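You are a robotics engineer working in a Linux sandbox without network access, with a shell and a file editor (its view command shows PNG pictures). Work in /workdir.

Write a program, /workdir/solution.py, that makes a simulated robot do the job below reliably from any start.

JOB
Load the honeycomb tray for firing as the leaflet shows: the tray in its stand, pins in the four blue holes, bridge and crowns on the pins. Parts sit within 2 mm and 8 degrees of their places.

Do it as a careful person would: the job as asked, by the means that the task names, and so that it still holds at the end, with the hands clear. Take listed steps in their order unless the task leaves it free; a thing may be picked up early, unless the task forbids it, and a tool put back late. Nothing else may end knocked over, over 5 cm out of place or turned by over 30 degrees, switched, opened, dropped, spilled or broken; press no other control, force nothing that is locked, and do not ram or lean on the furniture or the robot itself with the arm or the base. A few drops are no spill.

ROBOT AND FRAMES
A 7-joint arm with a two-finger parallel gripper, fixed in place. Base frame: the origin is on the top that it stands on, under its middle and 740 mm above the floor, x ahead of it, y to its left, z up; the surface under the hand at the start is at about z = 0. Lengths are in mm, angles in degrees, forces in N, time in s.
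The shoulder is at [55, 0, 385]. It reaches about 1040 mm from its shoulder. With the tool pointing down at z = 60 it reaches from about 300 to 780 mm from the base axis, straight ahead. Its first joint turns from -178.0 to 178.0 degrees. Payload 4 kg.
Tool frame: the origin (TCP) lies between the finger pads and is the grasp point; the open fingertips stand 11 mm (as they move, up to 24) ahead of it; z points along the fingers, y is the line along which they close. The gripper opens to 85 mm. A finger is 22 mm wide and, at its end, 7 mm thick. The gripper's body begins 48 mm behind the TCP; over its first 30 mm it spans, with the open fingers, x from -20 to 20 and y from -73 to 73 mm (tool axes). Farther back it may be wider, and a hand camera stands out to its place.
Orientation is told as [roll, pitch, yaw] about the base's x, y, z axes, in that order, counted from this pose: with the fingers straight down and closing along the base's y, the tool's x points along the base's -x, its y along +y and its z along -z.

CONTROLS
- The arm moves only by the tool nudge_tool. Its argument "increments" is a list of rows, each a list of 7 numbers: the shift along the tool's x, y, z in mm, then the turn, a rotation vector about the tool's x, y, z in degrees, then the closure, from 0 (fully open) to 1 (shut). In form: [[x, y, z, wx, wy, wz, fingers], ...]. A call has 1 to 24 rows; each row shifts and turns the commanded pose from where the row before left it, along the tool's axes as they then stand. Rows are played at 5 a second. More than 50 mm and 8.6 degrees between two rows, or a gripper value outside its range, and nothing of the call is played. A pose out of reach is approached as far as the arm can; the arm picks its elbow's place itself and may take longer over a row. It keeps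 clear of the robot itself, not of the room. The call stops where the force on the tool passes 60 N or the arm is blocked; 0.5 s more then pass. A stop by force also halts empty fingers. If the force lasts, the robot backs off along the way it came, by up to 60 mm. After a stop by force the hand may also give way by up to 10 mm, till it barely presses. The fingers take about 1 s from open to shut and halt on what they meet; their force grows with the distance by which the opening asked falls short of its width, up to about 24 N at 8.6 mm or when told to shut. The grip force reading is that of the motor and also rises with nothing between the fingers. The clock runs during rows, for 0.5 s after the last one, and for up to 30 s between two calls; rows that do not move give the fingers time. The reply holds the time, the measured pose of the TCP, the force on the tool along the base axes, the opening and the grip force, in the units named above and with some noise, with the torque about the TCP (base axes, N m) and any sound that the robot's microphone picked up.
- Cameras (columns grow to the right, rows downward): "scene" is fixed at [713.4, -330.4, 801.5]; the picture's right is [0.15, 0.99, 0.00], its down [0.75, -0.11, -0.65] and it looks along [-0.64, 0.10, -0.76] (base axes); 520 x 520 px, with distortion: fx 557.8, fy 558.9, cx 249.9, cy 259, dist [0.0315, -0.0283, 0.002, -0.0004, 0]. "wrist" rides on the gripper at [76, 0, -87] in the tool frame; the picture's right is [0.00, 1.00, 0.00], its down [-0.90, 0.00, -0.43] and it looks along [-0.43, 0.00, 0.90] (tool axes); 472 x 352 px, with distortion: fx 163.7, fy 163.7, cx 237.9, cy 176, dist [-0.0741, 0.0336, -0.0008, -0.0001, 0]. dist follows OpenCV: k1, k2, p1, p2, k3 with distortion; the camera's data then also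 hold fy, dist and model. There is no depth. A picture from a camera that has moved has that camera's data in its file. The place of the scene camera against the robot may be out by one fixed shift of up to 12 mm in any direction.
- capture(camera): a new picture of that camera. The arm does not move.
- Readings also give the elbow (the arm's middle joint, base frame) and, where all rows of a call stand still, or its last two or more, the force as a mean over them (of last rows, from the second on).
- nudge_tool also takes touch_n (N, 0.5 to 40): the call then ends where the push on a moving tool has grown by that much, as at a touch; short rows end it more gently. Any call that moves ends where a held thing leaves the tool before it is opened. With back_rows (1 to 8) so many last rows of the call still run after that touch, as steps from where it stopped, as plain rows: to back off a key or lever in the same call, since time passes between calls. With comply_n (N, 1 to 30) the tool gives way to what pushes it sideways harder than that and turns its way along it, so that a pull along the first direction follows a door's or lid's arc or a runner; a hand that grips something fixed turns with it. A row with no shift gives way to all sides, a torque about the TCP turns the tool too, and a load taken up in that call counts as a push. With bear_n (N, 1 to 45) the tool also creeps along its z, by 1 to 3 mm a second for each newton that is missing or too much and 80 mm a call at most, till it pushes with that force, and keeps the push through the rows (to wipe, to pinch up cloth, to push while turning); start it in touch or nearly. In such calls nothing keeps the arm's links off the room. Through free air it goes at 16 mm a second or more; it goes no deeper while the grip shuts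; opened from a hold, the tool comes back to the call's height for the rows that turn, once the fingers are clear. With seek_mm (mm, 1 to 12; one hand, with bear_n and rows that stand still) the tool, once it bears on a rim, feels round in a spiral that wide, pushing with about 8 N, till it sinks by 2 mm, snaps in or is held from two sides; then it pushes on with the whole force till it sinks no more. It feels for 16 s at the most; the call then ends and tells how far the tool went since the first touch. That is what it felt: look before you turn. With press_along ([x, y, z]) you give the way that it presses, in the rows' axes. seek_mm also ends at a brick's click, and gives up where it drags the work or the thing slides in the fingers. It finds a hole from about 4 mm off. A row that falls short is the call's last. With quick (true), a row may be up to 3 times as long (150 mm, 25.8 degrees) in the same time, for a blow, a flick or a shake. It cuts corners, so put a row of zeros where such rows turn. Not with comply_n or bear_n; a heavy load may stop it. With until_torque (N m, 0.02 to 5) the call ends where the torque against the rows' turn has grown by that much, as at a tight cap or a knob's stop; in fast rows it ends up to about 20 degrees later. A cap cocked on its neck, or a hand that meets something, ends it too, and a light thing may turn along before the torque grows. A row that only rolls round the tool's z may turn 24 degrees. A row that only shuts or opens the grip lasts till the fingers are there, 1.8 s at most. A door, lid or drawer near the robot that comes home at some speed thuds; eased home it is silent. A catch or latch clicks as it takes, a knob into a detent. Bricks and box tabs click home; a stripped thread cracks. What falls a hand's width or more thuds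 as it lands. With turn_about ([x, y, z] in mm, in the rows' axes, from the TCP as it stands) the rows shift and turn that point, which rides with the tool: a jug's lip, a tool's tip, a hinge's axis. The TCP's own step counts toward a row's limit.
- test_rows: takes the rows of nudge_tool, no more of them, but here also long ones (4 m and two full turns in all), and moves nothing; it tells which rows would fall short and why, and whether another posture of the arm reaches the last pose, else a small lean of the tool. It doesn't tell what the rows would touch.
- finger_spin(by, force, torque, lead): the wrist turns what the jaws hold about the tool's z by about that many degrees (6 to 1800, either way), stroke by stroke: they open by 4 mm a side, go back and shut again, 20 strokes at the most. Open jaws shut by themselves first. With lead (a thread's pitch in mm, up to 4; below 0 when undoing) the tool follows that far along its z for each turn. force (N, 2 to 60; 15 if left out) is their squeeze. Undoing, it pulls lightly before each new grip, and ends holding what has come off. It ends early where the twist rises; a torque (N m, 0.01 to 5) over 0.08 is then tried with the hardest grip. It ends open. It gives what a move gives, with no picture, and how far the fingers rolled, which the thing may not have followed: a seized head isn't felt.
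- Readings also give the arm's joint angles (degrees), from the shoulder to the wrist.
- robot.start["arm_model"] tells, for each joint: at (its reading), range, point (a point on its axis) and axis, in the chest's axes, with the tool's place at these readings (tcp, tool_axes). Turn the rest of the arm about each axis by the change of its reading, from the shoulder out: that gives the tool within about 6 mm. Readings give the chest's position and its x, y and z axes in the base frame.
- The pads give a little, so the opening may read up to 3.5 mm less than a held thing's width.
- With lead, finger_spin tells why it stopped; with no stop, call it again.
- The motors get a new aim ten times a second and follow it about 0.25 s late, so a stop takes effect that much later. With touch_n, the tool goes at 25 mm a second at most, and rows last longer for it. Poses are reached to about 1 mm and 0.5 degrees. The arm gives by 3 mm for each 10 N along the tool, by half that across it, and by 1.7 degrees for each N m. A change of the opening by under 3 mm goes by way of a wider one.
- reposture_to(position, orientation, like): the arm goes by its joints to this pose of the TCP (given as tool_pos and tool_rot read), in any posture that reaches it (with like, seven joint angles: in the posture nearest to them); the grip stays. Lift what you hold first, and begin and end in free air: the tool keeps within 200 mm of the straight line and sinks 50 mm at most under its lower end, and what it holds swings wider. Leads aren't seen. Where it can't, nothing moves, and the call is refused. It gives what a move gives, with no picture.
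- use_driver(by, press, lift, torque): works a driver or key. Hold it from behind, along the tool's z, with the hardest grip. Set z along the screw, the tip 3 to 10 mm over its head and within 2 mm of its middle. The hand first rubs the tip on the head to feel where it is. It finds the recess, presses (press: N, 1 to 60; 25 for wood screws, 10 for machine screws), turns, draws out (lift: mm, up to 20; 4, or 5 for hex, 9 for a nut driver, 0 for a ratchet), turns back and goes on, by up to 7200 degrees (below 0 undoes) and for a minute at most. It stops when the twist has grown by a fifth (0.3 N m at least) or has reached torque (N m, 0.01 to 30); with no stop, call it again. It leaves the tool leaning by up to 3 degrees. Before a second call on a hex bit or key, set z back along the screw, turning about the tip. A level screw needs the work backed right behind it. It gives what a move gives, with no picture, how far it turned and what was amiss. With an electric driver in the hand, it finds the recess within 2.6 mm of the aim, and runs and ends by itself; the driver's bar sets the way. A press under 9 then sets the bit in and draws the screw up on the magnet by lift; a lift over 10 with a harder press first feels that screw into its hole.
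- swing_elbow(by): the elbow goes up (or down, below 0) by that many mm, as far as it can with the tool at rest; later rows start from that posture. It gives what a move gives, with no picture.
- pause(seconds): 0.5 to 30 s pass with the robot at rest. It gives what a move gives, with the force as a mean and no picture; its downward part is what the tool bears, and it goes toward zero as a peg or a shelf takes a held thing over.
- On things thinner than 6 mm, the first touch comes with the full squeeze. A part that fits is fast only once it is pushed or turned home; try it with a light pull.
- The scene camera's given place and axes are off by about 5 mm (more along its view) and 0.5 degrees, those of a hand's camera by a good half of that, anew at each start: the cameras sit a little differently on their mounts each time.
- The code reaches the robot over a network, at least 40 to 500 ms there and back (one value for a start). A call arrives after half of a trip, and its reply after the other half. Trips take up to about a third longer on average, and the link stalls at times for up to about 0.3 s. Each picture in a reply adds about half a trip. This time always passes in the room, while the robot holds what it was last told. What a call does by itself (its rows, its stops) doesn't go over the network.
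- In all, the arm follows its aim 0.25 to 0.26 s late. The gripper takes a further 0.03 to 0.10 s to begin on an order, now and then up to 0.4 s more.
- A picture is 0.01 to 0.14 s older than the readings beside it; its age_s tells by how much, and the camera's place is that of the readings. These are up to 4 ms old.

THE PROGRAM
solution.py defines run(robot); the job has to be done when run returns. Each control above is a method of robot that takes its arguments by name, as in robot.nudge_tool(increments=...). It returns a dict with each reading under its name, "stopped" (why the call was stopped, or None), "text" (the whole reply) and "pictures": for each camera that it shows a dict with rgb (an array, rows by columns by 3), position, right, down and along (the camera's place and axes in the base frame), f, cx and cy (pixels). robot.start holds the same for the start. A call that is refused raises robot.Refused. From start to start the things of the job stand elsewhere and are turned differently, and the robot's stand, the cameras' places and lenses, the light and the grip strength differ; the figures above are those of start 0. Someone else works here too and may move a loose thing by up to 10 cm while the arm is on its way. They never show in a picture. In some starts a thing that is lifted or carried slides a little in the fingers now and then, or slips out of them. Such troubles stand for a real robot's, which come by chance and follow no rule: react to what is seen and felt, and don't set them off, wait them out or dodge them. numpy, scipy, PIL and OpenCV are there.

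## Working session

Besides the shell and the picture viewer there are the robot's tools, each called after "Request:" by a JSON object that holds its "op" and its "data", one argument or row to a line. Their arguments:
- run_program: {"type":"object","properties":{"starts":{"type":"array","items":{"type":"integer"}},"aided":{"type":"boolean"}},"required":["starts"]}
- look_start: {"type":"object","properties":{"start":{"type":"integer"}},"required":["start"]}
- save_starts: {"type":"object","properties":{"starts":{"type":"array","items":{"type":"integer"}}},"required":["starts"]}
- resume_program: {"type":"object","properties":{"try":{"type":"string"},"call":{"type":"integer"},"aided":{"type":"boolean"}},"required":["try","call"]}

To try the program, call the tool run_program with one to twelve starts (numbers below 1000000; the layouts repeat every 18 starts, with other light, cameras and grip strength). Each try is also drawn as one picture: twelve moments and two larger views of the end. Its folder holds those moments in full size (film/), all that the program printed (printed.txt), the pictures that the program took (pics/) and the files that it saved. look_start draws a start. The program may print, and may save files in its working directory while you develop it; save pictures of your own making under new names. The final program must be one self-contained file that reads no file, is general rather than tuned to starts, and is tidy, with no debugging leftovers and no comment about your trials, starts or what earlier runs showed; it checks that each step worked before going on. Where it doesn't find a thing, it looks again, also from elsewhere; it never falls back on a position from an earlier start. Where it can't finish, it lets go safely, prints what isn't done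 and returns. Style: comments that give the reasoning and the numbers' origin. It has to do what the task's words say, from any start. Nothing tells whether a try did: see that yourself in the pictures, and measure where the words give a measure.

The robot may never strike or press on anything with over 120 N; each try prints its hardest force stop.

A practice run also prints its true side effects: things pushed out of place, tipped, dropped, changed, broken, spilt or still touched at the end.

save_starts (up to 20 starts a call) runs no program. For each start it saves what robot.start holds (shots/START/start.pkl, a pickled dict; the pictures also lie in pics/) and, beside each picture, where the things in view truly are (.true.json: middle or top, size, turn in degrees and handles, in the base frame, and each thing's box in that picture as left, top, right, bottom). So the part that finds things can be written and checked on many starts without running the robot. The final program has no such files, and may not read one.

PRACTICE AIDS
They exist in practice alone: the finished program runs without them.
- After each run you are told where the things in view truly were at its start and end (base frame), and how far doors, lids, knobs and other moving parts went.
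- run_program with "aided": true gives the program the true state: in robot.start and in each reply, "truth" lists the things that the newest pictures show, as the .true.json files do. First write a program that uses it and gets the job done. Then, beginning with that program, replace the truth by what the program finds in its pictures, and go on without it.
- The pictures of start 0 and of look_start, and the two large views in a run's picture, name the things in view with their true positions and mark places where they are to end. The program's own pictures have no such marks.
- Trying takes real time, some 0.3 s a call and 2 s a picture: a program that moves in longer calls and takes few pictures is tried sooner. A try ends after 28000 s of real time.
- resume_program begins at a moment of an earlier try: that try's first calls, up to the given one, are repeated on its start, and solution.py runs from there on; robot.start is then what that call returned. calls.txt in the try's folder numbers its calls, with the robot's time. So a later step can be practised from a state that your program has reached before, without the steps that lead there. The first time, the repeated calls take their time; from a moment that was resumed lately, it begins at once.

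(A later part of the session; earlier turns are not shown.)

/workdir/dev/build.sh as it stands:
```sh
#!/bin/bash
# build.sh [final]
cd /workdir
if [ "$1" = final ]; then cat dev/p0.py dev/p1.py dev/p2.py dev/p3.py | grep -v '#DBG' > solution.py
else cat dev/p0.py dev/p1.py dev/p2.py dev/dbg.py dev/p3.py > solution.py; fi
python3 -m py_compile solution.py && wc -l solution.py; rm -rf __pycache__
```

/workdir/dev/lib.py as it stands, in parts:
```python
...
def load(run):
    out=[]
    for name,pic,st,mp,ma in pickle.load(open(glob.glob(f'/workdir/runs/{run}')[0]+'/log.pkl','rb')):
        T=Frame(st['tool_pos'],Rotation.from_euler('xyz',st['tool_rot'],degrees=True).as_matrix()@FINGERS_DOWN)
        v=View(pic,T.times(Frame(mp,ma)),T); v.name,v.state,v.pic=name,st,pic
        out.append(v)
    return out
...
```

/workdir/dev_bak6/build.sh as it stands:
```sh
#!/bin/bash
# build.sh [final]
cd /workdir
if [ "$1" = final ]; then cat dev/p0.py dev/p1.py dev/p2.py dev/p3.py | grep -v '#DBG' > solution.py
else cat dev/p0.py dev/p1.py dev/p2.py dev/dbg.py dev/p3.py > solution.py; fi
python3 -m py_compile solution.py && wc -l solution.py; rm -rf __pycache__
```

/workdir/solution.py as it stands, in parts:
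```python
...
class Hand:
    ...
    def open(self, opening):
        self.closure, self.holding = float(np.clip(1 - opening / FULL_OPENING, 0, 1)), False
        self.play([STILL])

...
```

View /workdir/runs/048_start153/film.png

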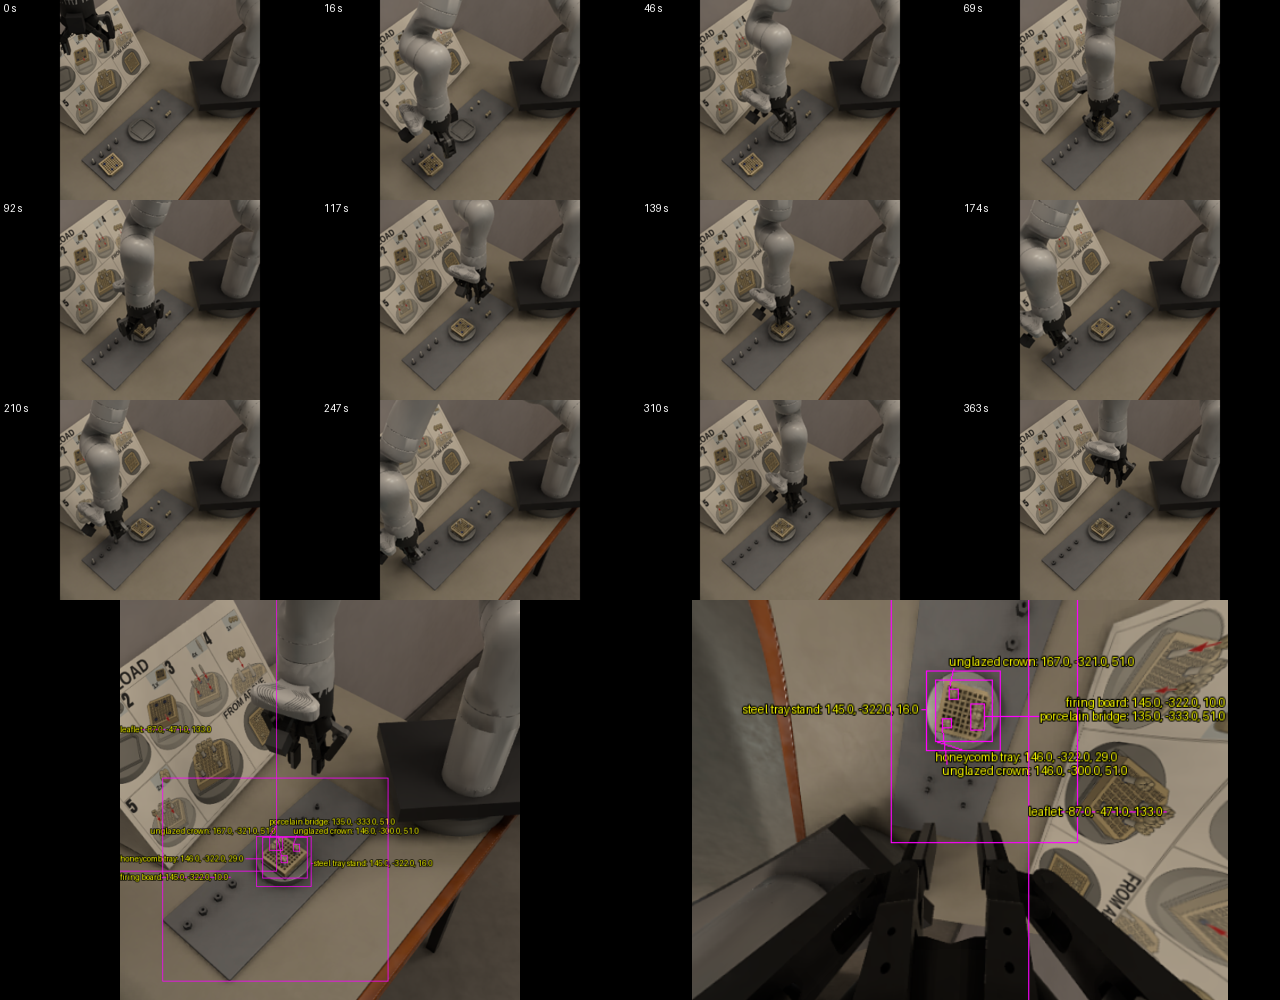

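Request:
{"op": "run_program", "data": {
  "starts": [162,163,164,165,166,167,168,169,170,171,172,173]
}}

```text
start 162: the program ran to its end; ended at 366 s after 215 calls; force stops 0; side effects: none; picture: runs/049_start162/film.png
truly, at the start (base frame, mm): honeycomb tray middle [226.0, -206.0, 7.0], turned -5.0 degrees; firing pin middle [226.0, -452.0, 20.0], turned -45.0 degrees; firing pin middle [204.0, -430.0, 20.0], turned -45.0 degrees; firing pin middle [181.0, -407.0, 20.0], turned -45.0 degrees; firing pin middle [249.0, -475.0, 20.0], turned -45.0 degrees; unglazed crown middle [57.0, -283.0, 19.0], turned 135.0 degrees; unglazed crown middle [29.0, -254.0, 19.0], turned 135.0 degrees; porcelain bridge middle [85.0, -226.0, 19.0], turned 135.0 degrees; leaflet middle [-29.0, -507.0, 133.0], turned 133.0 degrees; steel tray stand middle [145.0, -322.0, 16.0], turned 135.0 degrees; firing board middle [145.0, -322.0, 10.0], turned 135.0 degrees
truly, at the end (base frame, mm): honeycomb tray middle [145.0, -322.0, 29.0], turned 135.0 degrees; unglazed crown middle [167.0, -322.0, 51.0], turned 134.0 degrees; unglazed crown middle [146.0, -301.0, 51.0], turned 134.0 degrees; porcelain bridge middle [134.0, -333.0, 51.0], turned 136.0 degrees; steel tray stand middle [145.0, -322.0, 16.0], turned 135.0 degrees; firing board middle [145.0, -322.0, 10.0], turned 135.0 degrees; leaflet middle [-29.0, -507.0, 133.0], turned 133.0 degrees

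start 163: the program ran to its end; ended at 342 s after 207 calls; force stops 0; side effects: none; picture: runs/049_start163/film.png
truly, at the start (base frame, mm): honeycomb tray middle [358.0, -341.0, 7.0], turned -13.0 degrees; firing pin middle [226.0, -452.0, 20.0], turned -45.0 degrees; firing pin middle [249.0, -475.0, 20.0], turned -45.0 degrees; unglazed crown middle [57.0, -283.0, 19.0], turned 135.0 degrees; unglazed crown middle [29.0, -254.0, 19.0], turned 135.0 degrees; porcelain bridge middle [85.0, -226.0, 19.0], turned 135.0 degrees; steel tray stand middle [145.0, -322.0, 16.0], turned 135.0 degrees; firing board middle [145.0, -322.0, 10.0], turned 135.0 degrees
truly, at the end (base frame, mm): honeycomb tray middle [145.0, -322.0, 29.0], turned 135.0 degrees; unglazed crown middle [145.0, -300.0, 51.0], turned 134.0 degrees; unglazed crown middle [166.0, -322.0, 51.0], turned 134.0 degrees; porcelain bridge middle [134.0, -332.0, 51.0], turned 136.0 degrees; steel tray stand middle [145.0, -322.0, 16.0], turned 135.0 degrees; firing board middle [145.0, -322.0, 10.0], turned 135.0 degrees; leaflet middle [-138.0, -420.0, 133.0], turned 141.0 degrees

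start 164: the program ran to its end; ended at 347 s after 216 calls; force stops 0; side effects: none; picture: runs/049_start164/film.png
truly, at the start (base frame, mm): honeycomb tray middle [212.0, -525.0, 10.0], turned 37.0 degrees; firing pin middle [226.0, -452.0, 20.0], turned -45.0 degrees; firing pin middle [204.0, -430.0, 20.0], turned -45.0 degrees; firing pin middle [181.0, -407.0, 20.0], turned -45.0 degrees; firing pin middle [249.0, -475.0, 20.0], turned -45.0 degrees; unglazed crown middle [57.0, -283.0, 19.0], turned 135.0 degrees; unglazed crown middle [29.0, -254.0, 19.0], turned 135.0 degrees; porcelain bridge middle [85.0, -226.0, 19.0], turned 135.0 degrees; steel tray stand middle [145.0, -322.0, 16.0], turned 135.0 degrees; firing board middle [145.0, -322.0, 10.0], turned 135.0 degrees; leaflet middle [-74.0, -487.0, 133.0], turned 135.0 degrees
truly, at the end (base frame, mm): honeycomb tray middle [146.0, -322.0, 29.0], turned 135.0 degrees; unglazed crown middle [146.0, -301.0, 51.0], turned 136.0 degrees; unglazed crown middle [167.0, -322.0, 51.0], turned 135.0 degrees; porcelain bridge middle [135.0, -332.0, 51.0], turned 136.0 degrees; steel tray stand middle [145.0, -322.0, 16.0], turned 135.0 degrees; firing board middle [145.0, -322.0, 10.0], turned 135.0 degrees; leaflet middle [-74.0, -487.0, 133.0], turned 135.0 degrees

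start 165: the program ran to its end; ended at 362 s after 205 calls; force stops 0; side effects: none; picture: runs/049_start165/film.png
truly, at the start (base frame, mm): honeycomb tray middle [315.0, -431.0, 13.0], turned -8.0 degrees; unglazed crown middle [57.0, -283.0, 19.0], turned 135.0 degrees; unglazed crown middle [29.0, -254.0, 19.0], turned 135.0 degrees; porcelain bridge middle [85.0, -226.0, 19.0], turned 135.0 degrees; leaflet middle [-117.0, -452.0, 133.0], turned 127.0 degrees; steel tray stand middle [145.0, -322.0, 16.0], turned 135.0 degrees; firing board middle [145.0, -322.0, 10.0], turned 135.0 degrees
truly, at the end (base frame, mm): honeycomb tray middle [146.0, -322.0, 29.0], turned 135.0 degrees; unglazed crown middle [146.0, -301.0, 51.0], turned 134.0 degrees; unglazed crown middle [166.0, -322.0, 51.0], turned 134.0 degrees; porcelain bridge middle [135.0, -332.0, 51.0], turned 137.0 degrees; steel tray stand middle [145.0, -322.0, 16.0], turned 135.0 degrees; firing board middle [145.0, -322.0, 10.0], turned 135.0 degrees; leaflet middle [-117.0, -452.0, 133.0], turned 127.0 degrees

start 166: the program ran to its end; ended at 346 s after 211 calls; force stops 0; side effects: none; picture: runs/049_start166/film.png
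truly, at the start (base frame, mm): honeycomb tray middle [199.0, -198.0, 7.0], turned -11.0 degrees; firing pin middle [226.0, -452.0, 20.0], turned -45.0 degrees; firing pin middle [204.0, -430.0, 20.0], turned -45.0 degrees; firing pin middle [181.0, -407.0, 20.0], turned -45.0 degrees; firing pin middle [249.0, -475.0, 20.0], turned -45.0 degrees; unglazed crown middle [57.0, -283.0, 19.0], turned 135.0 degrees; unglazed crown middle [29.0, -254.0, 19.0], turned 135.0 degrees; porcelain bridge middle [85.0, -226.0, 19.0], turned 135.0 degrees; leaflet middle [-48.0, -476.0, 133.0], turned 147.0 degrees; steel tray stand middle [145.0, -322.0, 16.0], turned 135.0 degrees; firing board middle [145.0, -322.0, 10.0], turned 135.0 degrees
truly, at the end (base frame, mm): honeycomb tray middle [146.0, -322.0, 29.0], turned 135.0 degrees; unglazed crown middle [146.0, -300.0, 51.0], turned 134.0 degrees; unglazed crown middle [167.0, -322.0, 51.0], turned 134.0 degrees; porcelain bridge middle [135.0, -332.0, 51.0], turned 136.0 degrees; steel tray stand middle [145.0, -322.0, 16.0], turned 135.0 degrees; firing board middle [145.0, -322.0, 10.0], turned 135.0 degrees; leaflet middle [-48.0, -476.0, 133.0], turned 147.0 degrees

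start 167: the program ran to its end; ended at 343 s after 209 calls; force stops 0; side effects: none; picture: runs/049_start167/film.png
truly, at the start (base frame, mm): honeycomb tray middle [26.0, -378.0, 7.0], turned 66.0 degrees; firing pin middle [226.0, -452.0, 20.0], turned -45.0 degrees; firing pin middle [204.0, -430.0, 20.0], turned -45.0 degrees; firing pin middle [181.0, -407.0, 20.0], turned -45.0 degrees; firing pin middle [249.0, -475.0, 20.0], turned -45.0 degrees; unglazed crown middle [57.0, -283.0, 19.0], turned 135.0 degrees; unglazed crown middle [29.0, -254.0, 19.0], turned 135.0 degrees; porcelain bridge middle [85.0, -226.0, 19.0], turned 135.0 degrees; steel tray stand middle [145.0, -322.0, 16.0], turned 135.0 degrees; firing board middle [145.0, -322.0, 10.0], turned 135.0 degrees; folded teal shirt middle [470.0, -652.0, 29.0], turned 136.0 degrees; leaflet middle [-63.0, -513.0, 133.0], turned 138.0 degrees; folded teal shirt middle [467.0, -659.0, 9.0], turned 134.0 degrees
truly, at the end (base frame, mm): honeycomb tray middle [145.0, -321.0, 29.0], turned 135.0 degrees; unglazed crown middle [145.0, -300.0, 51.0], turned 135.0 degrees; unglazed crown middle [167.0, -321.0, 51.0], turned 134.0 degrees; porcelain bridge middle [134.0, -332.0, 51.0], turned 136.0 degrees; steel tray stand middle [145.0, -322.0, 16.0], turned 135.0 degrees; firing board middle [145.0, -322.0, 10.0], turned 135.0 degrees; leaflet middle [-63.0, -513.0, 133.0], turned 138.0 degrees

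start 168: the program ran to its end; ended at 368 s after 223 calls; force stops 0; side effects: none; picture: runs/049_start168/film.png
truly, at the start (base frame, mm): honeycomb tray middle [120.0, -442.0, 10.0], turned -143.0 degrees; firing pin middle [226.0, -453.0, 20.0], turned -45.0 degrees; firing pin middle [204.0, -430.0, 20.0], turned -45.0 degrees; firing pin middle [181.0, -407.0, 20.0], turned -45.0 degrees; firing pin middle [249.0, -475.0, 20.0], turned -45.0 degrees; unglazed crown middle [57.0, -283.0, 19.0], turned 135.0 degrees; unglazed crown middle [28.0, -254.0, 19.0], turned 135.0 degrees; porcelain bridge middle [85.0, -226.0, 19.0], turned 135.0 degrees; steel tray stand middle [145.0, -322.0, 16.0], turned 135.0 degrees; firing board middle [145.0, -322.0, 10.0], turned 135.0 degrees; folded teal shirt middle [470.0, -652.0, 29.0], turned 136.0 degrees; folded teal shirt middle [467.0, -659.0, 9.0], turned 134.0 degrees
truly, at the end (base frame, mm): honeycomb tray middle [145.0, -322.0, 29.0], turned 135.0 degrees; unglazed crown middle [146.0, -300.0, 51.0], turned 134.0 degrees; unglazed crown middle [167.0, -322.0, 51.0], turned 135.0 degrees; porcelain bridge middle [135.0, -332.0, 51.0], turned 137.0 degrees; steel tray stand middle [145.0, -322.0, 16.0], turned 135.0 degrees; firing board middle [145.0, -322.0, 10.0], turned 135.0 degrees; leaflet middle [-65.0, -493.0, 133.0], turned 130.0 degrees
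A step failed: it slipped out of the fingers.

start 169: the program ran to its end; ended at 361 s after 201 calls; force stops 0; side effects: none; picture: runs/049_start169/film.png
truly, at the start (base frame, mm): honeycomb tray middle [243.0, -238.0, 7.0], turned -140.0 degrees; firing pin middle [226.0, -452.0, 20.0], turned -45.0 degrees; firing pin middle [204.0, -430.0, 20.0], turned -45.0 degrees; firing pin middle [181.0, -407.0, 20.0], turned -45.0 degrees; firing pin middle [249.0, -475.0, 20.0], turned -45.0 degrees; unglazed crown middle [57.0, -283.0, 19.0], turned 135.0 degrees; unglazed crown middle [29.0, -254.0, 19.0], turned 135.0 degrees; porcelain bridge middle [85.0, -226.0, 19.0], turned 135.0 degrees; folded teal shirt middle [470.0, -652.0, 29.0], turned 136.0 degrees; steel tray stand middle [145.0, -322.0, 16.0], turned 135.0 degrees; firing board middle [145.0, -322.0, 10.0], turned 135.0 degrees; folded teal shirt middle [467.0, -659.0, 9.0], turned 134.0 degrees; leaflet middle [-47.0, -490.0, 133.0], turned 125.0 degrees
truly, at the end (base frame, mm): honeycomb tray middle [146.0, -322.0, 29.0], turned 135.0 degrees; unglazed crown middle [145.0, -301.0, 51.0], turned 135.0 degrees; unglazed crown middle [167.0, -322.0, 51.0], turned 135.0 degrees; porcelain bridge middle [135.0, -332.0, 51.0], turned 136.0 degrees; steel tray stand middle [145.0, -322.0, 16.0], turned 135.0 degrees; firing board middle [145.0, -322.0, 10.0], turned 135.0 degrees; leaflet middle [-47.0, -490.0, 133.0], turned 125.0 degrees

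start 170: the program ran to its end; ended at 347 s after 205 calls; force stops 0; side effects: none; picture: runs/049_start170/film.png
truly, at the start (base frame, mm): honeycomb tray middle [325.0, -423.0, 13.0], turned 128.0 degrees; firing pin middle [226.0, -452.0, 20.0], turned -45.0 degrees; firing pin middle [204.0, -430.0, 20.0], turned -45.0 degrees; firing pin middle [181.0, -407.0, 20.0], turned -45.0 degrees; firing pin middle [249.0, -475.0, 20.0], turned -45.0 degrees; unglazed crown middle [57.0, -283.0, 19.0], turned 135.0 degrees; unglazed crown middle [29.0, -254.0, 19.0], turned 135.0 degrees; porcelain bridge middle [85.0, -226.0, 19.0], turned 135.0 degrees; steel tray stand middle [145.0, -322.0, 16.0], turned 135.0 degrees; firing board middle [145.0, -322.0, 10.0], turned 135.0 degrees; leaflet middle [9.0, -524.0, 133.0], turned 129.0 degrees; folded teal shirt middle [470.0, -652.0, 29.0], turned 136.0 degrees
truly, at the end (base frame, mm): honeycomb tray middle [146.0, -322.0, 29.0], turned 135.0 degrees; unglazed crown middle [146.0, -300.0, 51.0], turned 135.0 degrees; unglazed crown middle [167.0, -322.0, 51.0], turned 134.0 degrees; porcelain bridge middle [135.0, -332.0, 51.0], turned 136.0 degrees; steel tray stand middle [145.0, -322.0, 16.0], turned 135.0 degrees; firing board middle [145.0, -322.0, 10.0], turned 135.0 degrees; leaflet middle [9.0, -524.0, 133.0], turned 129.0 degrees

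start 171: the program ran to its end; ended at 405 s after 213 calls; force stops 0; side effects: none; picture: runs/049_start171/film.png
truly, at the start (base frame, mm): honeycomb tray middle [263.0, -420.0, 13.0], turned -51.0 degrees; firing pin middle [226.0, -452.0, 20.0], turned -45.0 degrees; firing pin middle [204.0, -430.0, 20.0], turned -45.0 degrees; firing pin middle [249.0, -475.0, 20.0], turned -45.0 degrees; unglazed crown middle [57.0, -283.0, 19.0], turned 135.0 degrees; unglazed crown middle [29.0, -254.0, 19.0], turned 135.0 degrees; porcelain bridge middle [85.0, -226.0, 19.0], turned 135.0 degrees
truly, at the end (base frame, mm): honeycomb tray middle [146.0, -322.0, 29.0], turned 135.0 degrees; unglazed crown middle [146.0, -301.0, 51.0], turned 134.0 degrees; unglazed crown middle [167.0, -322.0, 51.0], turned 135.0 degrees; porcelain bridge middle [135.0, -332.0, 51.0], turned 135.0 degrees; steel tray stand middle [145.0, -322.0, 16.0], turned 135.0 degrees; firing board middle [145.0, -322.0, 10.0], turned 135.0 degrees; leaflet middle [-87.0, -471.0, 133.0], turned 145.0 degrees
A step failed: it slipped out of the fingers.

start 172: the program ran to its end; ended at 334 s after 219 calls; force stops 0; side effects: none; picture: runs/049_start172/film.png
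truly, at the start (base frame, mm): honeycomb tray middle [325.0, -257.0, 7.0], turned -12.0 degrees; firing pin middle [226.0, -452.0, 20.0], turned -45.0 degrees; firing pin middle [204.0, -430.0, 20.0], turned -45.0 degrees; firing pin middle [181.0, -407.0, 20.0], turned -45.0 degrees; firing pin middle [249.0, -475.0, 20.0], turned -45.0 degrees; unglazed crown middle [57.0, -283.0, 19.0], turned 135.0 degrees; unglazed crown middle [29.0, -254.0, 19.0], turned 135.0 degrees; porcelain bridge middle [85.0, -226.0, 19.0], turned 135.0 degrees; steel tray stand middle [145.0, -322.0, 16.0], turned 135.0 degrees; firing board middle [145.0, -322.0, 10.0], turned 135.0 degrees; leaflet middle [-58.0, -527.0, 133.0], turned 134.0 degrees
truly, at the end (base frame, mm): honeycomb tray middle [145.0, -322.0, 29.0], turned 135.0 degrees; unglazed crown middle [145.0, -301.0, 51.0], turned 135.0 degrees; unglazed crown middle [166.0, -322.0, 51.0], turned 135.0 degrees; porcelain bridge middle [134.0, -333.0, 51.0], turned 136.0 degrees; steel tray stand middle [145.0, -322.0, 16.0], turned 135.0 degrees; firing board middle [145.0, -322.0, 10.0], turned 135.0 degrees; leaflet middle [-58.0, -527.0, 133.0], turned 134.0 degrees

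start 173: the program ran to its end; ended at 336 s after 197 calls; force stops 0; side effects: none; picture: runs/049_start173/film.png
truly, at the start (base frame, mm): honeycomb tray middle [182.0, -480.0, 11.0], turned 63.0 degrees; firing pin middle [226.0, -452.0, 20.0], turned -45.0 degrees; firing pin middle [204.0, -430.0, 20.0], turned -45.0 degrees; firing pin middle [181.0, -407.0, 20.0], turned -45.0 degrees; firing pin middle [249.0, -475.0, 20.0], turned -45.0 degrees; unglazed crown middle [57.0, -283.0, 19.0], turned 135.0 degrees; unglazed crown middle [29.0, -254.0, 19.0], turned 135.0 degrees; porcelain bridge middle [85.0, -226.0, 19.0], turned 135.0 degrees; steel tray stand middle [145.0, -322.0, 16.0], turned 135.0 degrees; firing board middle [145.0, -322.0, 10.0], turned 135.0 degrees; folded teal shirt middle [470.0, -652.0, 29.0], turned 136.0 degrees; folded teal shirt middle [467.0, -659.0, 9.0], turned 134.0 degrees
truly, at the end (base frame, mm): honeycomb tray middle [146.0, -322.0, 29.0], turned 135.0 degrees; unglazed crown middle [146.0, -301.0, 51.0], turned 135.0 degrees; unglazed crown middle [167.0, -322.0, 51.0], turned 135.0 degrees; porcelain bridge middle [135.0, -332.0, 51.0], turned 136.0 degrees; steel tray stand middle [145.0, -322.0, 16.0], turned 135.0 degrees; firing board middle [145.0, -322.0, 10.0], turned 135.0 degrees; leaflet middle [-90.0, -453.0, 133.0], turned 128.0 degrees
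```

```bash
cd /workdir && cp solution.py final_v3.py && for d in runs/048_* runs/049_*; do if [ -s $d/printed.txt ]; then echo "== $d"; cat $d/printed.txt; fi; done; ls runs/048_start151; head -5 runs/048_start151/calls.txt; for s in 048_start151 048_start153 049_start168 049_start171; do echo "== $s"; grep -n -i -B2 -A2 "left the tool\|slip" runs/$s/calls.txt | cut -c1-260 | head -12; done
awk 'length>120{print FILENAME": "FNR}' solution.py; grep -n -i "open(\"\|np.load\|imread\|pickle\|truth\|DBG\|start [0-9]\|trial" solution.py
python3 - <<'E'
import ast,re
src=open('/workdir/solution.py').read()
t=ast.parse(src)
names=set()
for n in ast.walk(t):
    if isinstance(n,(ast.FunctionDef,ast.ClassDef)): names.add(n.name)
    if isinstance(n,ast.Name) and isinstance(n.ctx,ast.Store): names.add(n.id)
    if isinstance(n,ast.arg): names.add(n.arg)
    if isinstance(n,ast.Attribute) and isinstance(n.ctx,ast.Store): names.add(n.attr)
for n in sorted(names):
    if len(re.findall(r'\b'+n+r'\b',src))<2: print('once',n)
# unused locals / args
for f in ast.walk(t):
    if isinstance(f,ast.FunctionDef):
        st={x.id for x in ast.walk(f) if isinstance(x,ast.Name) and isinstance(x.ctx,ast.Store)}|{a.arg for a in f.args.args}
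        ld={x.id for x in ast.walk(f) if isinstance(x,ast.Name) and isinstance(x.ctx,ast.Load)}
        for n in st-ld-{'_','self'}: print(f.name,n)
E
```

```text
== runs/048_start151
A step failed: it slipped out of the fingers.
== runs/048_start153
A step failed: it slipped out of the fingers.
== runs/049_start168
A step failed: it slipped out of the fingers.
== runs/049_start171
A step failed: it slipped out of the fingers.
calls.txt
film
film.png
pics
printed.txt
solution.py
1 1.1 s nudge_tool
2 1.4 s capture
3 7.5 s nudge_tool
4 7.9 s capture
5 11.7 s nudge_tool
== 048_start151
== 048_start153
== 049_start168
== 049_start171
```

```bash
cd /workdir && cat dev/mont.py; for s in 048_start151 048_start153 049_start168 049_start171; do ls runs/$s/pics | grep -c png; done; ls runs/048_start151/pics | head -8
python3 - <<'E'
import json,glob,os
for s in ['048_start151','048_start153','049_start168','049_start171']:
    print(s)
    out=[]
    for f in sorted(glob.glob(f'/workdir/runs/{s}/pics/*wrist.json')):
        d=json.load(open(f)); p=d['position']
        out.append(f"{os.path.basename(f)[:3]}:({p[0]:.0f},{p[1]:.0f},{p[2]:.0f})")
    print(' '.join(out))
E
```

```text
import cv2,numpy as np,pickle,sys
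def mont(ims,cols):
    h=max(i.shape[0] for i in ims);w=max(i.shape[1] for i in ims)
    ims=[np.pad(i,((0,h-i.shape[0]),(0,w-i.shape[1]),(0,0))) for i in ims]
    while len(ims)%cols: ims.append(np.zeros_like(ims[0]))
    return np.vstack([np.hstack(ims[i:i+cols]) for i in range(0,len(ims),cols)])
def crop(rgb,x0,y0,x1,y1,s,gain=1.5,txt=None):
    i=cv2.resize(np.ascontiguousarray(rgb[y0:y1,x0:x1,::-1]),None,fx=s,fy=s,interpolation=cv2.INTER_CUBIC)
    i=np.clip(i*gain,0,255).astype('u1')
    if txt: cv2.putText(i,txt,(3,14),0,0.5,(0,255,255),1)
    return i
43
43
42
40
000_scene.json
000_scene.png
000_wrist.json
000_wrist.png
002_scene.json
002_scene.png
005_wrist.json
005_wrist.png
048_start151
000:(61,-440,444) 005:(192,-356,409) 007:(215,-393,410) 010:(262,-274,204) 013:(240,-237,186) 017:(247,-236,183) 020:(305,-326,160) 022:(141,-320,183) 025:(144,-325,180) 028:(66,-246,182) 031:(216,-396,180) 034:(258,-438,181) 038:(302,-189,183) 044:(302,-190,111) 050:(199,-377,153) 064:(153,-359,200) 067:(143,-323,182) 071:(149,-320,182) 074:(169,-425,156) 077:(142,-322,191) 081:(218,-396,190) 084:(66,-247,193) 088:(294,-472,189) 092:(138,-321,191) 094:(203,-429,181) 114:(143,-322,191) 117:(226,-451,181) 137:(142,-320,190) 140:(177,-407,183) 153:(143,-320,192) 156:(145,-319,190) 158:(179,-405,180) 180:(141,-323,192) 183:(249,-474,182) 206:(141,-321,192) 208:(85,-231,181) 231:(141,-322,189) 233:(53,-287,184) 255:(144,-323,192) 257:(21,-254,180) 278:(141,-320,191)
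048_start153
000:(34,-447,424) 005:(223,-396,410) 007:(219,-388,409) 010:(285,-452,205) 012:(269,-419,185) 016:(264,-425,185) 019:(317,-516,160) 021:(152,-314,189) 024:(142,-318,189) 026:(63,-241,189) 029:(224,-393,189) 031:(266,-435,189) 035:(321,-373,181) 039:(321,-372,115) 046:(93,-374,154) 055:(160,-359,209) 057:(143,-318,189) 061:(143,-325,189) 064:(180,-429,163) 067:(148,-317,200) 071:(222,-393,200) 074:(71,-244,199) 078:(300,-468,199) 082:(147,-316,199) 084:(206,-428,188) 103:(150,-318,199) 106:(230,-450,189) 121:(146,-320,200) 123:(149,-321,200) 125:(230,-452,189) 148:(149,-318,199) 150:(185,-406,188) 173:(147,-317,199) 175:(251,-474,188) 193:(149,-317,199) 195:(81,-224,189) 219:(148,-319,197) 221:(57,-280,190) 241:(148,-319,200) 243:(28,-250,189) 261:(148,-318,200)
049_start168
000:(256,-429,400) 005:(215,-396,410) 007:(219,-390,410) 010:(127,-479,204) 012:(121,-444,186) 016:(119,-443,185) 019:(136,-551,160) 021:(149,-318,190) 024:(143,-321,189) 026:(67,-242,189) 029:(220,-395,189) 031:(262,-438,189) 036:(172,-403,191) 040:(171,-403,121) 046:(198,-373,155) 055:(156,-359,210) 058:(144,-320,190) 063:(144,-323,190) 066:(174,-428,165) 069:(145,-319,200) 073:(221,-394,199) 076:(69,-246,200) 080:(295,-470,200) 084:(144,-318,200) 086:(184,-405,189) 100:(145,-320,200) 103:(182,-406,189) 123:(145,-318,201) 126:(205,-430,187) 145:(145,-320,200) 147:(227,-452,188) 169:(145,-320,200) 171:(248,-474,189) 190:(145,-320,200) 192:(83,-226,189) 214:(145,-319,200) 216:(55,-283,189) 234:(144,-320,201) 236:(27,-254,189) 256:(145,-320,200)
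049_start171
000:(474,-201,342) 005:(208,-389,412) 007:(216,-395,410) 010:(281,-454,204) 012:(265,-424,184) 018:(262,-420,188) 021:(311,-519,160) 023:(147,-325,184) 026:(146,-320,185) 028:(66,-244,185) 031:(222,-396,184) 033:(264,-437,186) 037:(319,-373,182) 042:(321,-372,117) 050:(91,-373,155) 059:(153,-362,205) 061:(147,-318,182) 066:(144,-324,185) 069:(172,-428,159) 072:(146,-321,192) 076:(221,-396,195) 079:(72,-247,194) 083:(293,-469,195) 087:(144,-320,193) 089:(205,-432,185) 113:(146,-322,194) 115:(227,-453,182) 135:(147,-324,193) 137:(179,-407,184) 161:(147,-322,194) 163:(248,-476,183) 182:(145,-321,195) 184:(86,-226,183) 206:(144,-321,192) 208:(59,-284,184) 227:(144,-322,194) 230:(32,-250,185) 248:(147,-322,196)
```

```bash
cd /workdir && cat dev/dbg.py && grep -n "#DBG" dev/p*.py | cut -c1-170 && bash dev/build.sh && cat dev/x_force.py && cat dev/b3.sh
```

```text
import pickle, sys  #DBG
LOG = []  #DBG
BF = Frame.level([145, -322, 0], 135)  #DBG
_OUT = []  #DBG
def say(*a):  #DBG
    def f(x):  #DBG
        if isinstance(x, (float, np.floating)): return "%.2f" % x  #DBG
        if isinstance(x, (np.ndarray, list, tuple)): return "[" + " ".join(f(v) for v in x) + "]"  #DBG
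        return str(x)  #DBG
    if not _OUT: _OUT.append(open("say.txt", "w"))  #DBG
    print(*map(f, a), file=_OUT[0], flush=True)  #DBG
CALLS = []  #DBG
class Spy:  #DBG
    def __init__(self, robot):  #DBG
        self._r, self.start, self.Refused = robot, robot.start, robot.Refused  #DBG
    def __getattr__(self, name):  #DBG
        def call(**k):  #DBG
            r = getattr(self._r, name)(**k)  #DBG
            CALLS.append((name, k, {a: b for a, b in r.items() if a != "pictures"}))  #DBG
            keys = ("time:", "tool_", "contact_f", "mean f", "moment", "gripper_w", "finger_f", "joint", "elbow", "chest")  #DBG
            extra = [l for l in r["text"].split("\n") if l and not l.startswith(keys)]  #DBG
            extra = [l for l in extra if not l.startswith("stopped in row")]  #DBG
            if name != "capture" and (extra or r["stopped"] and "as much as was asked" not in r["stopped"]): say("  !", len(CALLS), (r["stopped"] or "").split(";")[0], *extra)  #DBG
            return r  #DBG
        return call  #DBG
dev/p1.py:159:            say("   elbow", self.state["joint angles"], self.state["elbow"])  #DBG
dev/p1.py:161:            say("   elbow", self.state["joint angles"], self.state["elbow"])  #DBG
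dev/p1.py:175:        say("   straighten", self.state["joint angles"], self.state["elbow"], self.pos - pos)  #DBG
dev/p2.py:330:    pocket.info = (best[0], use.mean(), x[3], np.median(abs(design @ x - offset)[use]))  #DBG
dev/p2.py:476:    say("   pin fits", fits)  #DBG
dev/p2.py:493:    say("   stance hollow", hollow, "grooves", 100 * grooves)  #DBG
dev/p3.py:118:        LOG.append((sys._getframe(2 if sys._getframe(1).f_code.co_name == "look" else 1).f_code.co_name, picture, dict(self.hand.state, call=len(CALLS), tru
dev/p3.py:160:            say("board", rough.pos, rough.yaw, score)  #DBG
dev/p3.py:167:            say("board", board.pos, board.yaw, score)  #DBG
dev/p3.py:173:                say("leaflet", self.leaflet and (board.inner(self.leaflet.pos), self.leaflet.yaw))  #DBG
dev/p3.py:182:            say("   no sighting")  #DBG
dev/p3.py:192:        say("   mount", [len(g) for g in groups], self.mount.pos, turn_of(self.nominal.axes.T @ self.mount.axes), "tray",  #DBG
dev/p3.py:193:            self.tray.pos, self.tray.yaw, tilt_to(self.tray.axes[:, 2]))  #DBG
dev/p3.py:220:                say("tray?", camera, around, likeness)  #DBG
dev/p3.py:232:                say("   pocket", pocket and (pocket.pos, pocket.yaw, np.array(pocket.info)))  #DBG
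dev/p3.py:261:        say("holders", *[(k.name, [BF.inner(p.pos) for p in parts]) for k, parts in self.holders.items()])  #DBG
dev/p3.py:284:        say("grasp", choice, worth(choice))  #DBG
dev/p3.py:313:        say("seated?", self.seat and self.seat.inner(self.tray.pos), tilt)  #DBG
dev/p3.py:339:        say("tray gripped", hand.width, hand.state["finger_force"], hand.pos - goal.pos, hand.state["contact_force"])  #DBG
dev/p3.py:350:            say("in hand", in_hand.pos, self.tool.inverse().times(held.tray).pos)  #DBG
dev/p3.py:361:            say("tray down", self.tool.times(in_hand).pos - self.seat.pos, hand.state["contact_force"])  #DBG
dev/p3.py:399:        if touched: say("   floor at", BF.inner(self.tool.outer(tip)), hand.state["contact_force"])  #DBG
dev/p3.py:415:        say("gripped", hand.width, hand.state["finger_force"], in_hand, hand.state["contact_force"], [(t["yaw"], t["tilt"]) for t in hand.state.get("truth")
dev/p3.py:430:        say("over", self.tool.outer(in_hand) - target)  #DBG
dev/p3.py:433:            say("down", self.tool.outer(in_hand) - target, hand.state["contact_force"], hand.width)  #DBG
dev/p3.py:438:            say("seek", self.tool.outer(in_hand) - target, hand.state["contact_force"])  #DBG
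dev/p3.py:448:        say("   laid", self.tool.outer(in_hand) - point, hand.state["contact_force"])  #DBG
dev/p3.py:506:                    if amount > 6: say("   new", along, darker, amount, BF.inner(pos), part.yaw)  #DBG
dev/p3.py:551:        say("sweep", BF.inner(start.pos), start.yaw - 135, split_axes(axes)[0] - 135, _)  #DBG
dev/p3.py:588:        say("bring", BF.inner(point), angle, offset, lean, room(angle, offset, lean), "swing", swing)  #DBG
dev/p3.py:618:            say("   upright again", hand.state["joint angles"])  #DBG
dev/p3.py:624:        say("spot", BF.inner(spot.pos), spot.yaw, self.hand.twist(spot.pos, tool_axes(spot.yaw + 180)))  #DBG
dev/p3.py:639:            say("on spot", spot.inner(part.pos), part.yaw, way, [(t["yaw"], t["tilt"]) for t in CALLS[-1][2].get("truth") or [] if np.linalg.norm(part.pos -
dev/p3.py:659:        say("BOARD MOVED", motion.outer(self.seat.pos) - self.seat.pos, motion.yaw)  #DBG
dev/p3.py:685:        say("inspect", filled, self.seat.inner(self.tray.pos), wrap(self.tray.yaw - self.seat.yaw), sighting.miss)  #DBG
dev/p3.py:705:                say(kind.name, BF.inner(part.pos), part.pos - holder.pos, wrap(part.yaw - holder.yaw, 180))  #DBG
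dev/p3.py:782:                say("RETRY", error, self.hand.pos, BF.inner(self.hand.pos))  #DBG
dev/p3.py:792:    robot = Spy(robot)  #DBG
dev/p3.py:799:    except Exception as e:  #DBG
dev/p3.py:800:        import traceback; say(traceback.format_exc()); print("EXC", repr(e))  #DBG
dev/p3.py:804:    pickle.dump(LOG, open("log.pkl", "wb")); pickle.dump(CALLS, open("calls.pkl", "wb"))  #DBG
1574 solution.py


# practice experiment: let go of parts on the way, to exercise the recovery
RNG = np.random.default_rng()
DROPS = {"pin": __PIN__, "crown": __CROWN__, "bridge": __BRIDGE__, "tray": __TRAY__}
_put, _carry, _lp, _lt = Job.put, Job.carry_tray, Job.load_pin, Job.load_tooth
NOW = [None]
def let_fall(self, goal, axes):
    hand = self.hand
    rows = hand.rows_to([(goal, axes)], 30.0)[:19]
    k = RNG.integers(0, len(rows) + 1)
    opened = float(1 - (hand.width + 3.5) / 85)
    inc = [[float(v) for v in r] + [hand.closure if i < k else opened] for i, r in enumerate([STILL] + rows[:k + 2] + [STILL] * 3)]
    hand.state = self.robot.nudge_tool(increments=inc[:24])
    hand.closure, hand.holding = opened, False
    say("FORCED DROP", NOW[0], k, len(rows))
    for t in hand.state.get("truth") or []:
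        if NOW[0] in t["name"] and "stand" not in t["name"]: say("      is", BF.inner(t["centre"]), t["yaw"], t["tilt"])
    raise Retry("dropped")
def put(self, in_hand, target, axes, depth):
    if DROPS[NOW[0]] > 0:
        DROPS[NOW[0]] -= 1
        let_fall(self, np.array([*(target - axes @ in_hand)[:2], CARRY]), axes)
    return _put(self, in_hand, target, axes, depth)
def carry(self, goal):
    if DROPS["tray"] > 0:
        DROPS["tray"] -= 1; NOW[0] = "tray"
        let_fall(self, goal.pos, goal.axes)
    return _carry(self, goal)
SEEN = set()
def lp(self, hole):
    NOW[0] = "pin"
    if tuple(hole) not in SEEN: DROPS["pin"] = int(RNG.random() < __PIN__)
    SEEN.add(tuple(hole)); return _lp(self, hole)
def lt(self, kind, holes):
    NOW[0] = kind.name
    if (kind.name, holes.tobytes()) not in SEEN: DROPS[kind.name] = int(RNG.random() < (__CROWN__ if kind is CROWN else __BRIDGE__))
    SEEN.add((kind.name, holes.tobytes())); return _lt(self, kind, holes)
Job.put, Job.carry_tray, Job.load_pin, Job.load_tooth = put, carry, lp, lt
#!/bin/bash
# b3.sh run : one line per forced drop
python3 - "$@" <<'P'
import sys,re,glob
for d in sorted(glob.glob('/workdir/runs/'+sys.argv[1]+'*')):
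    out=d.split('/')[-1]; last=''
    for l in open(d+'/say.txt'):
        l=re.sub(r'\.\d+','',l.strip())
        if l.startswith('FORCED'): out+='\n  '+l.split()[2]
        elif l.startswith('is '): out+=' '+l[3:]+':'
        elif l.startswith('bring'):
            m=re.match(r'bring \[(\S+) (\S+) (\S+)\] (\S+) (\S+) (\S+) (\S+)',l)
            out+=' b' if abs(int(m[1])+137)<9 and abs(int(m[2])+38)<9 else ' B(%s,%s,%s a%s o%s l%s r%s)'%m.groups()
        elif l.startswith('sweep'): out+=' S(%s)'%l.split()[-1]
        elif l.startswith('RETRY') and 'dropped' not in l and 'no room' not in l: out+=' X<'+re.sub(r'the fingers |the |it |mm ','',l[6:].split('[')[0])[:18].strip()+'>'
        elif l.startswith('BOARD'): out+=' BOARDMOVED'
        elif l.startswith('seek'): out+=' seek'
        elif l.startswith('inspect'):
            s=''.join(l.split(']')[0][9:].split())
            if s!=last: out+=' ='+s
            last=s
    print(out)
P
```

Request:
{"op": "run_program", "data": {
  "starts": [171],
  "aided": true
}}

```text
start 171: the program ran to its end; ended at 460 s after 243 calls; force stops 0; side effects: none; picture: runs/050_start171/film.png
truly, at the start (base frame, mm): honeycomb tray middle [263.0, -420.0, 13.0], turned -51.0 degrees; firing pin middle [226.0, -452.0, 20.0], turned -45.0 degrees; firing pin middle [204.0, -430.0, 20.0], turned -45.0 degrees; firing pin middle [249.0, -475.0, 20.0], turned -45.0 degrees; unglazed crown middle [57.0, -283.0, 19.0], turned 135.0 degrees; unglazed crown middle [29.0, -254.0, 19.0], turned 135.0 degrees; porcelain bridge middle [85.0, -226.0, 19.0], turned 135.0 degrees
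truly, at the end (base frame, mm): honeycomb tray middle [146.0, -322.0, 29.0], turned 135.0 degrees; unglazed crown middle [147.0, -300.0, 51.0], turned 135.0 degrees; unglazed crown middle [168.0, -322.0, 51.0], turned 134.0 degrees; porcelain bridge middle [136.0, -332.0, 51.0], turned 136.0 degrees; steel tray stand middle [145.0, -322.0, 16.0], turned 135.0 degrees; firing board middle [145.0, -322.0, 10.0], turned 135.0 degrees; leaflet middle [-87.0, -471.0, 133.0], turned 145.0 degrees
A step failed: the fingers did not get down round the tray.
A step failed: it slipped out of the fingers.
```

```bash
cd /workdir && cut -c1-220 runs/050_start171/say.txt
```

```text
board [137.34 -318.11 6.00] 135.00 0.75
board [147.24 -323.76 6.00] 135.00 0.67
leaflet [[71.29 176.32 -6.00] 144.00]
tray? wrist [265.78 -421.11 16.00] 0.79
   mount [1] [76.90 -0.30 -87.70] [0.00 0.00 -0.00] tray [264.38 -421.17 17.28] -50.79 [1.22 0.67 -0.00]
   mount [2] [75.06 0.01 -86.85] [-0.06 -0.04 -0.01] tray [263.33 -419.44 16.69] -50.64 [0.51 0.47 -0.00]
   elbow [-29.50 53.60 42.40 100.70 -49.30 45.90 -67.20] [351.70 -173.70 629.10]
  ! 13  out of reach, approached as far as the arm can: row 1
   elbow [-43.70 47.80 18.60 100.00 -24.10 35.80 -87.60] [282.30 -220.30 664.20]
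   mount [3] [74.70 0.56 -87.11] [0.08 -0.19 0.13] tray [263.44 -419.74 17.24] -50.87 [0.40 -0.14 0.00]
   mount [4] [74.75 0.43 -88.37] [0.06 -0.17 0.18] tray [263.43 -419.73 18.56] -50.91 [-0.27 -0.04 0.00]
seated? None 0.28
   pocket [[145.01 -321.26 24.70] 134.82 [0.84 1.00 -0.01 0.11]]
   pocket [[145.21 -321.76 24.70] 134.93 [0.75 0.81 -0.10 0.10]]
holders [pin [[-85.57 34.68 32.00] [-149.55 34.89 32.00] [-117.58 34.73 32.00] [-181.56 34.42 32.00]]] [crown [[90.26 34.81 18.50] [130.59 34.59 18.50]]] [bridge [[110.52 -25.61 18.50]]]
grasp [270 0] 9.40
   mount [5] [75.06 0.47 -88.49] [-0.05 -0.12 0.02] tray [263.36 -419.70 18.58] -50.77 [0.04 -0.01 0.00]
RETRY the fingers did not get down round the tray [263.60 -420.70 35.60] [-153.65 -14.07 35.60]
   mount [5 1] [75.06 0.47 -88.49] [-0.05 -0.12 0.02] tray [217.17 -383.07 18.90] -50.50 [-0.50 -0.05 0.00]
   mount [5 2] [75.04 0.43 -88.51] [-0.03 -0.08 -0.05] tray [216.97 -383.19 18.69] -50.40 [-0.44 -0.07 0.00]
   mount [5 3] [75.31 0.47 -88.41] [-0.11 -0.10 -0.05] tray [217.03 -383.14 18.78] -50.41 [-0.20 -0.04 0.00]
   mount [5 4] [75.32 0.43 -88.50] [-0.11 -0.09 -0.04] tray [217.02 -383.14 18.91] -50.42 [-0.18 -0.11 0.00]
seated? [-94.41 -7.47 -16.09] 0.21
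   pocket [[145.18 -321.54 24.70] 135.12 [0.85 1.00 -0.07 0.07]]
   pocket [[144.93 -321.83 24.70] 135.23 [0.85 1.00 -0.04 0.06]]
grasp [270 0] 5.86
   mount [5 5] [75.34 0.32 -88.33] [-0.11 -0.02 -0.08] tray [216.93 -383.20 18.90] -50.34 [-0.22 -0.06 0.00]
tray gripped 55.70 43.00 [0.38 -1.04 0.22] [-0.70 -0.30 1.00]
in hand [0.06 -0.67 9.99] [0.18 0.27 9.61]
tray down [-0.20 -0.29 2.09] [-0.70 0.90 0.20]
   mount [5 5 1] [75.34 0.32 -88.33] [-0.11 -0.02 -0.08] tray [145.76 -321.88 34.64] 135.31 [0.92 1.00 -0.00]
   mount [5 5 2] [75.53 0.45 -88.26] [-0.16 -0.05 -0.11] tray [145.53 -321.98 34.38] 135.25 [1.08 0.14 -0.00]
   mount [5 5 3] [75.33 0.27 -88.36] [-0.11 0.01 -0.11] tray [145.42 -321.93 34.52] 135.22 [0.72 0.05 -0.00]
   mount [5 5 4] [75.30 0.16 -88.48] [-0.10 0.03 -0.08] tray [145.37 -321.93 34.80] 135.20 [-0.05 -0.06 0.00]
seated? [-0.40 -0.05 -0.20] 0.07
inspect [0.00 0.00 0.00 0.00] [-0.47 0.24 0.00] -0.14 0.09
pin [-85.61 34.07 32.00] [0.45 0.40 0.00] 0.00
gripped 4.90 39.90 [-0.32 0.11 32.60] [-1.40 -1.00 0.70] [[-45.00 1]]
over [-0.05 0.02 2.61]
down [-0.15 0.02 -8.09] [-0.70 0.10 0.00] 4.90
inspect [1.00 0.00 0.00 0.00] [0.02 -0.13 0.00] -0.06 0.09
pin [-149.51 33.56 32.00] [0.91 0.97 -0.00] 0.00
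gripped 4.70 40.10 [-0.21 -0.43 33.10] [-1.10 -0.90 -0.20] [[-45.00 1]]
over [-0.02 -0.37 3.11]
down [0.28 -0.07 -7.89] [-0.40 0.30 1.00] 4.70
inspect [1.00 1.00 0.00 0.00] [0.17 -0.36 0.00] -0.03 0.11
pin [-117.39 34.17 32.00] [0.26 0.53 -0.00] 0.00
gripped 5.00 40.30 [-0.03 -0.90 33.39] [-0.20 -0.20 -0.10] [[-45.00 0]]
over [-0.20 0.37 4.42]
down [-0.36 0.33 3.91] [-0.80 -0.10 1.30] 3.60
down [-0.46 0.43 3.91] [-1.00 0.00 1.30] 3.60
  ! 152 stopped in row 3: the held thing left the tool the tool went since the first touch: [-2.0, -2.4, 3.7]
RETRY it slipped out of the fingers [142.50 -302.90 75.80] [15.27 -11.74 75.80]
inspect [1.00 1.00 1.00 0.00] [0.44 -0.86 0.00] -0.18 0.13
pin [-181.26 34.23 32.00] [-0.08 0.35 0.00] 0.00
gripped 5.00 40.00 [0.33 0.54 33.80] [0.10 -0.30 0.60] [[-45.00 1]]
over [0.32 -0.40 2.91]
down [0.22 -0.10 -7.69] [-0.60 0.50 1.80] 5.00
inspect [1.00 1.00 1.00 1.00] [-0.38 -1.25 0.00] -0.21 0.14
bridge [110.86 -25.45 18.50] [-0.36 0.13 0.00] -0.08
gripped 9.90 27.70 [-1.17 0.28 21.57] [-0.20 -0.60 -0.40] [[136.00 1]]
over [0.24 -0.29 3.84]
down [0.24 0.01 -5.66] [-0.70 -0.80 1.70] 9.90
inspect [2.00 2.00 1.00 1.00] [-0.10 -0.81 0.00] -0.20 0.12
crown [90.19 34.97 18.50] [-0.07 -0.16 0.00] 3.46
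gripped 9.60 30.50 [-0.61 0.04 21.71] [0.20 -0.20 -0.10] [[135.00 0]]
over [0.43 0.04 3.09]
down [0.73 -0.16 -6.21] [-0.30 0.60 1.20] 9.60
inspect [2.00 2.00 2.00 1.00] [-0.18 -0.52 0.00] -0.26 0.16
crown [130.47 34.56 18.50] [0.11 -0.06 0.00] 5.56
gripped 8.90 30.70 [1.20 -0.43 20.58] [0.10 -0.50 -0.10] [[135.00 0]]
over [-0.03 -0.07 3.79]
down [0.47 -0.37 -6.11] [-1.30 0.00 1.00] 8.90
inspect [2.00 2.00 2.00 2.00] [0.17 -0.77 0.00] -0.00 0.17
```

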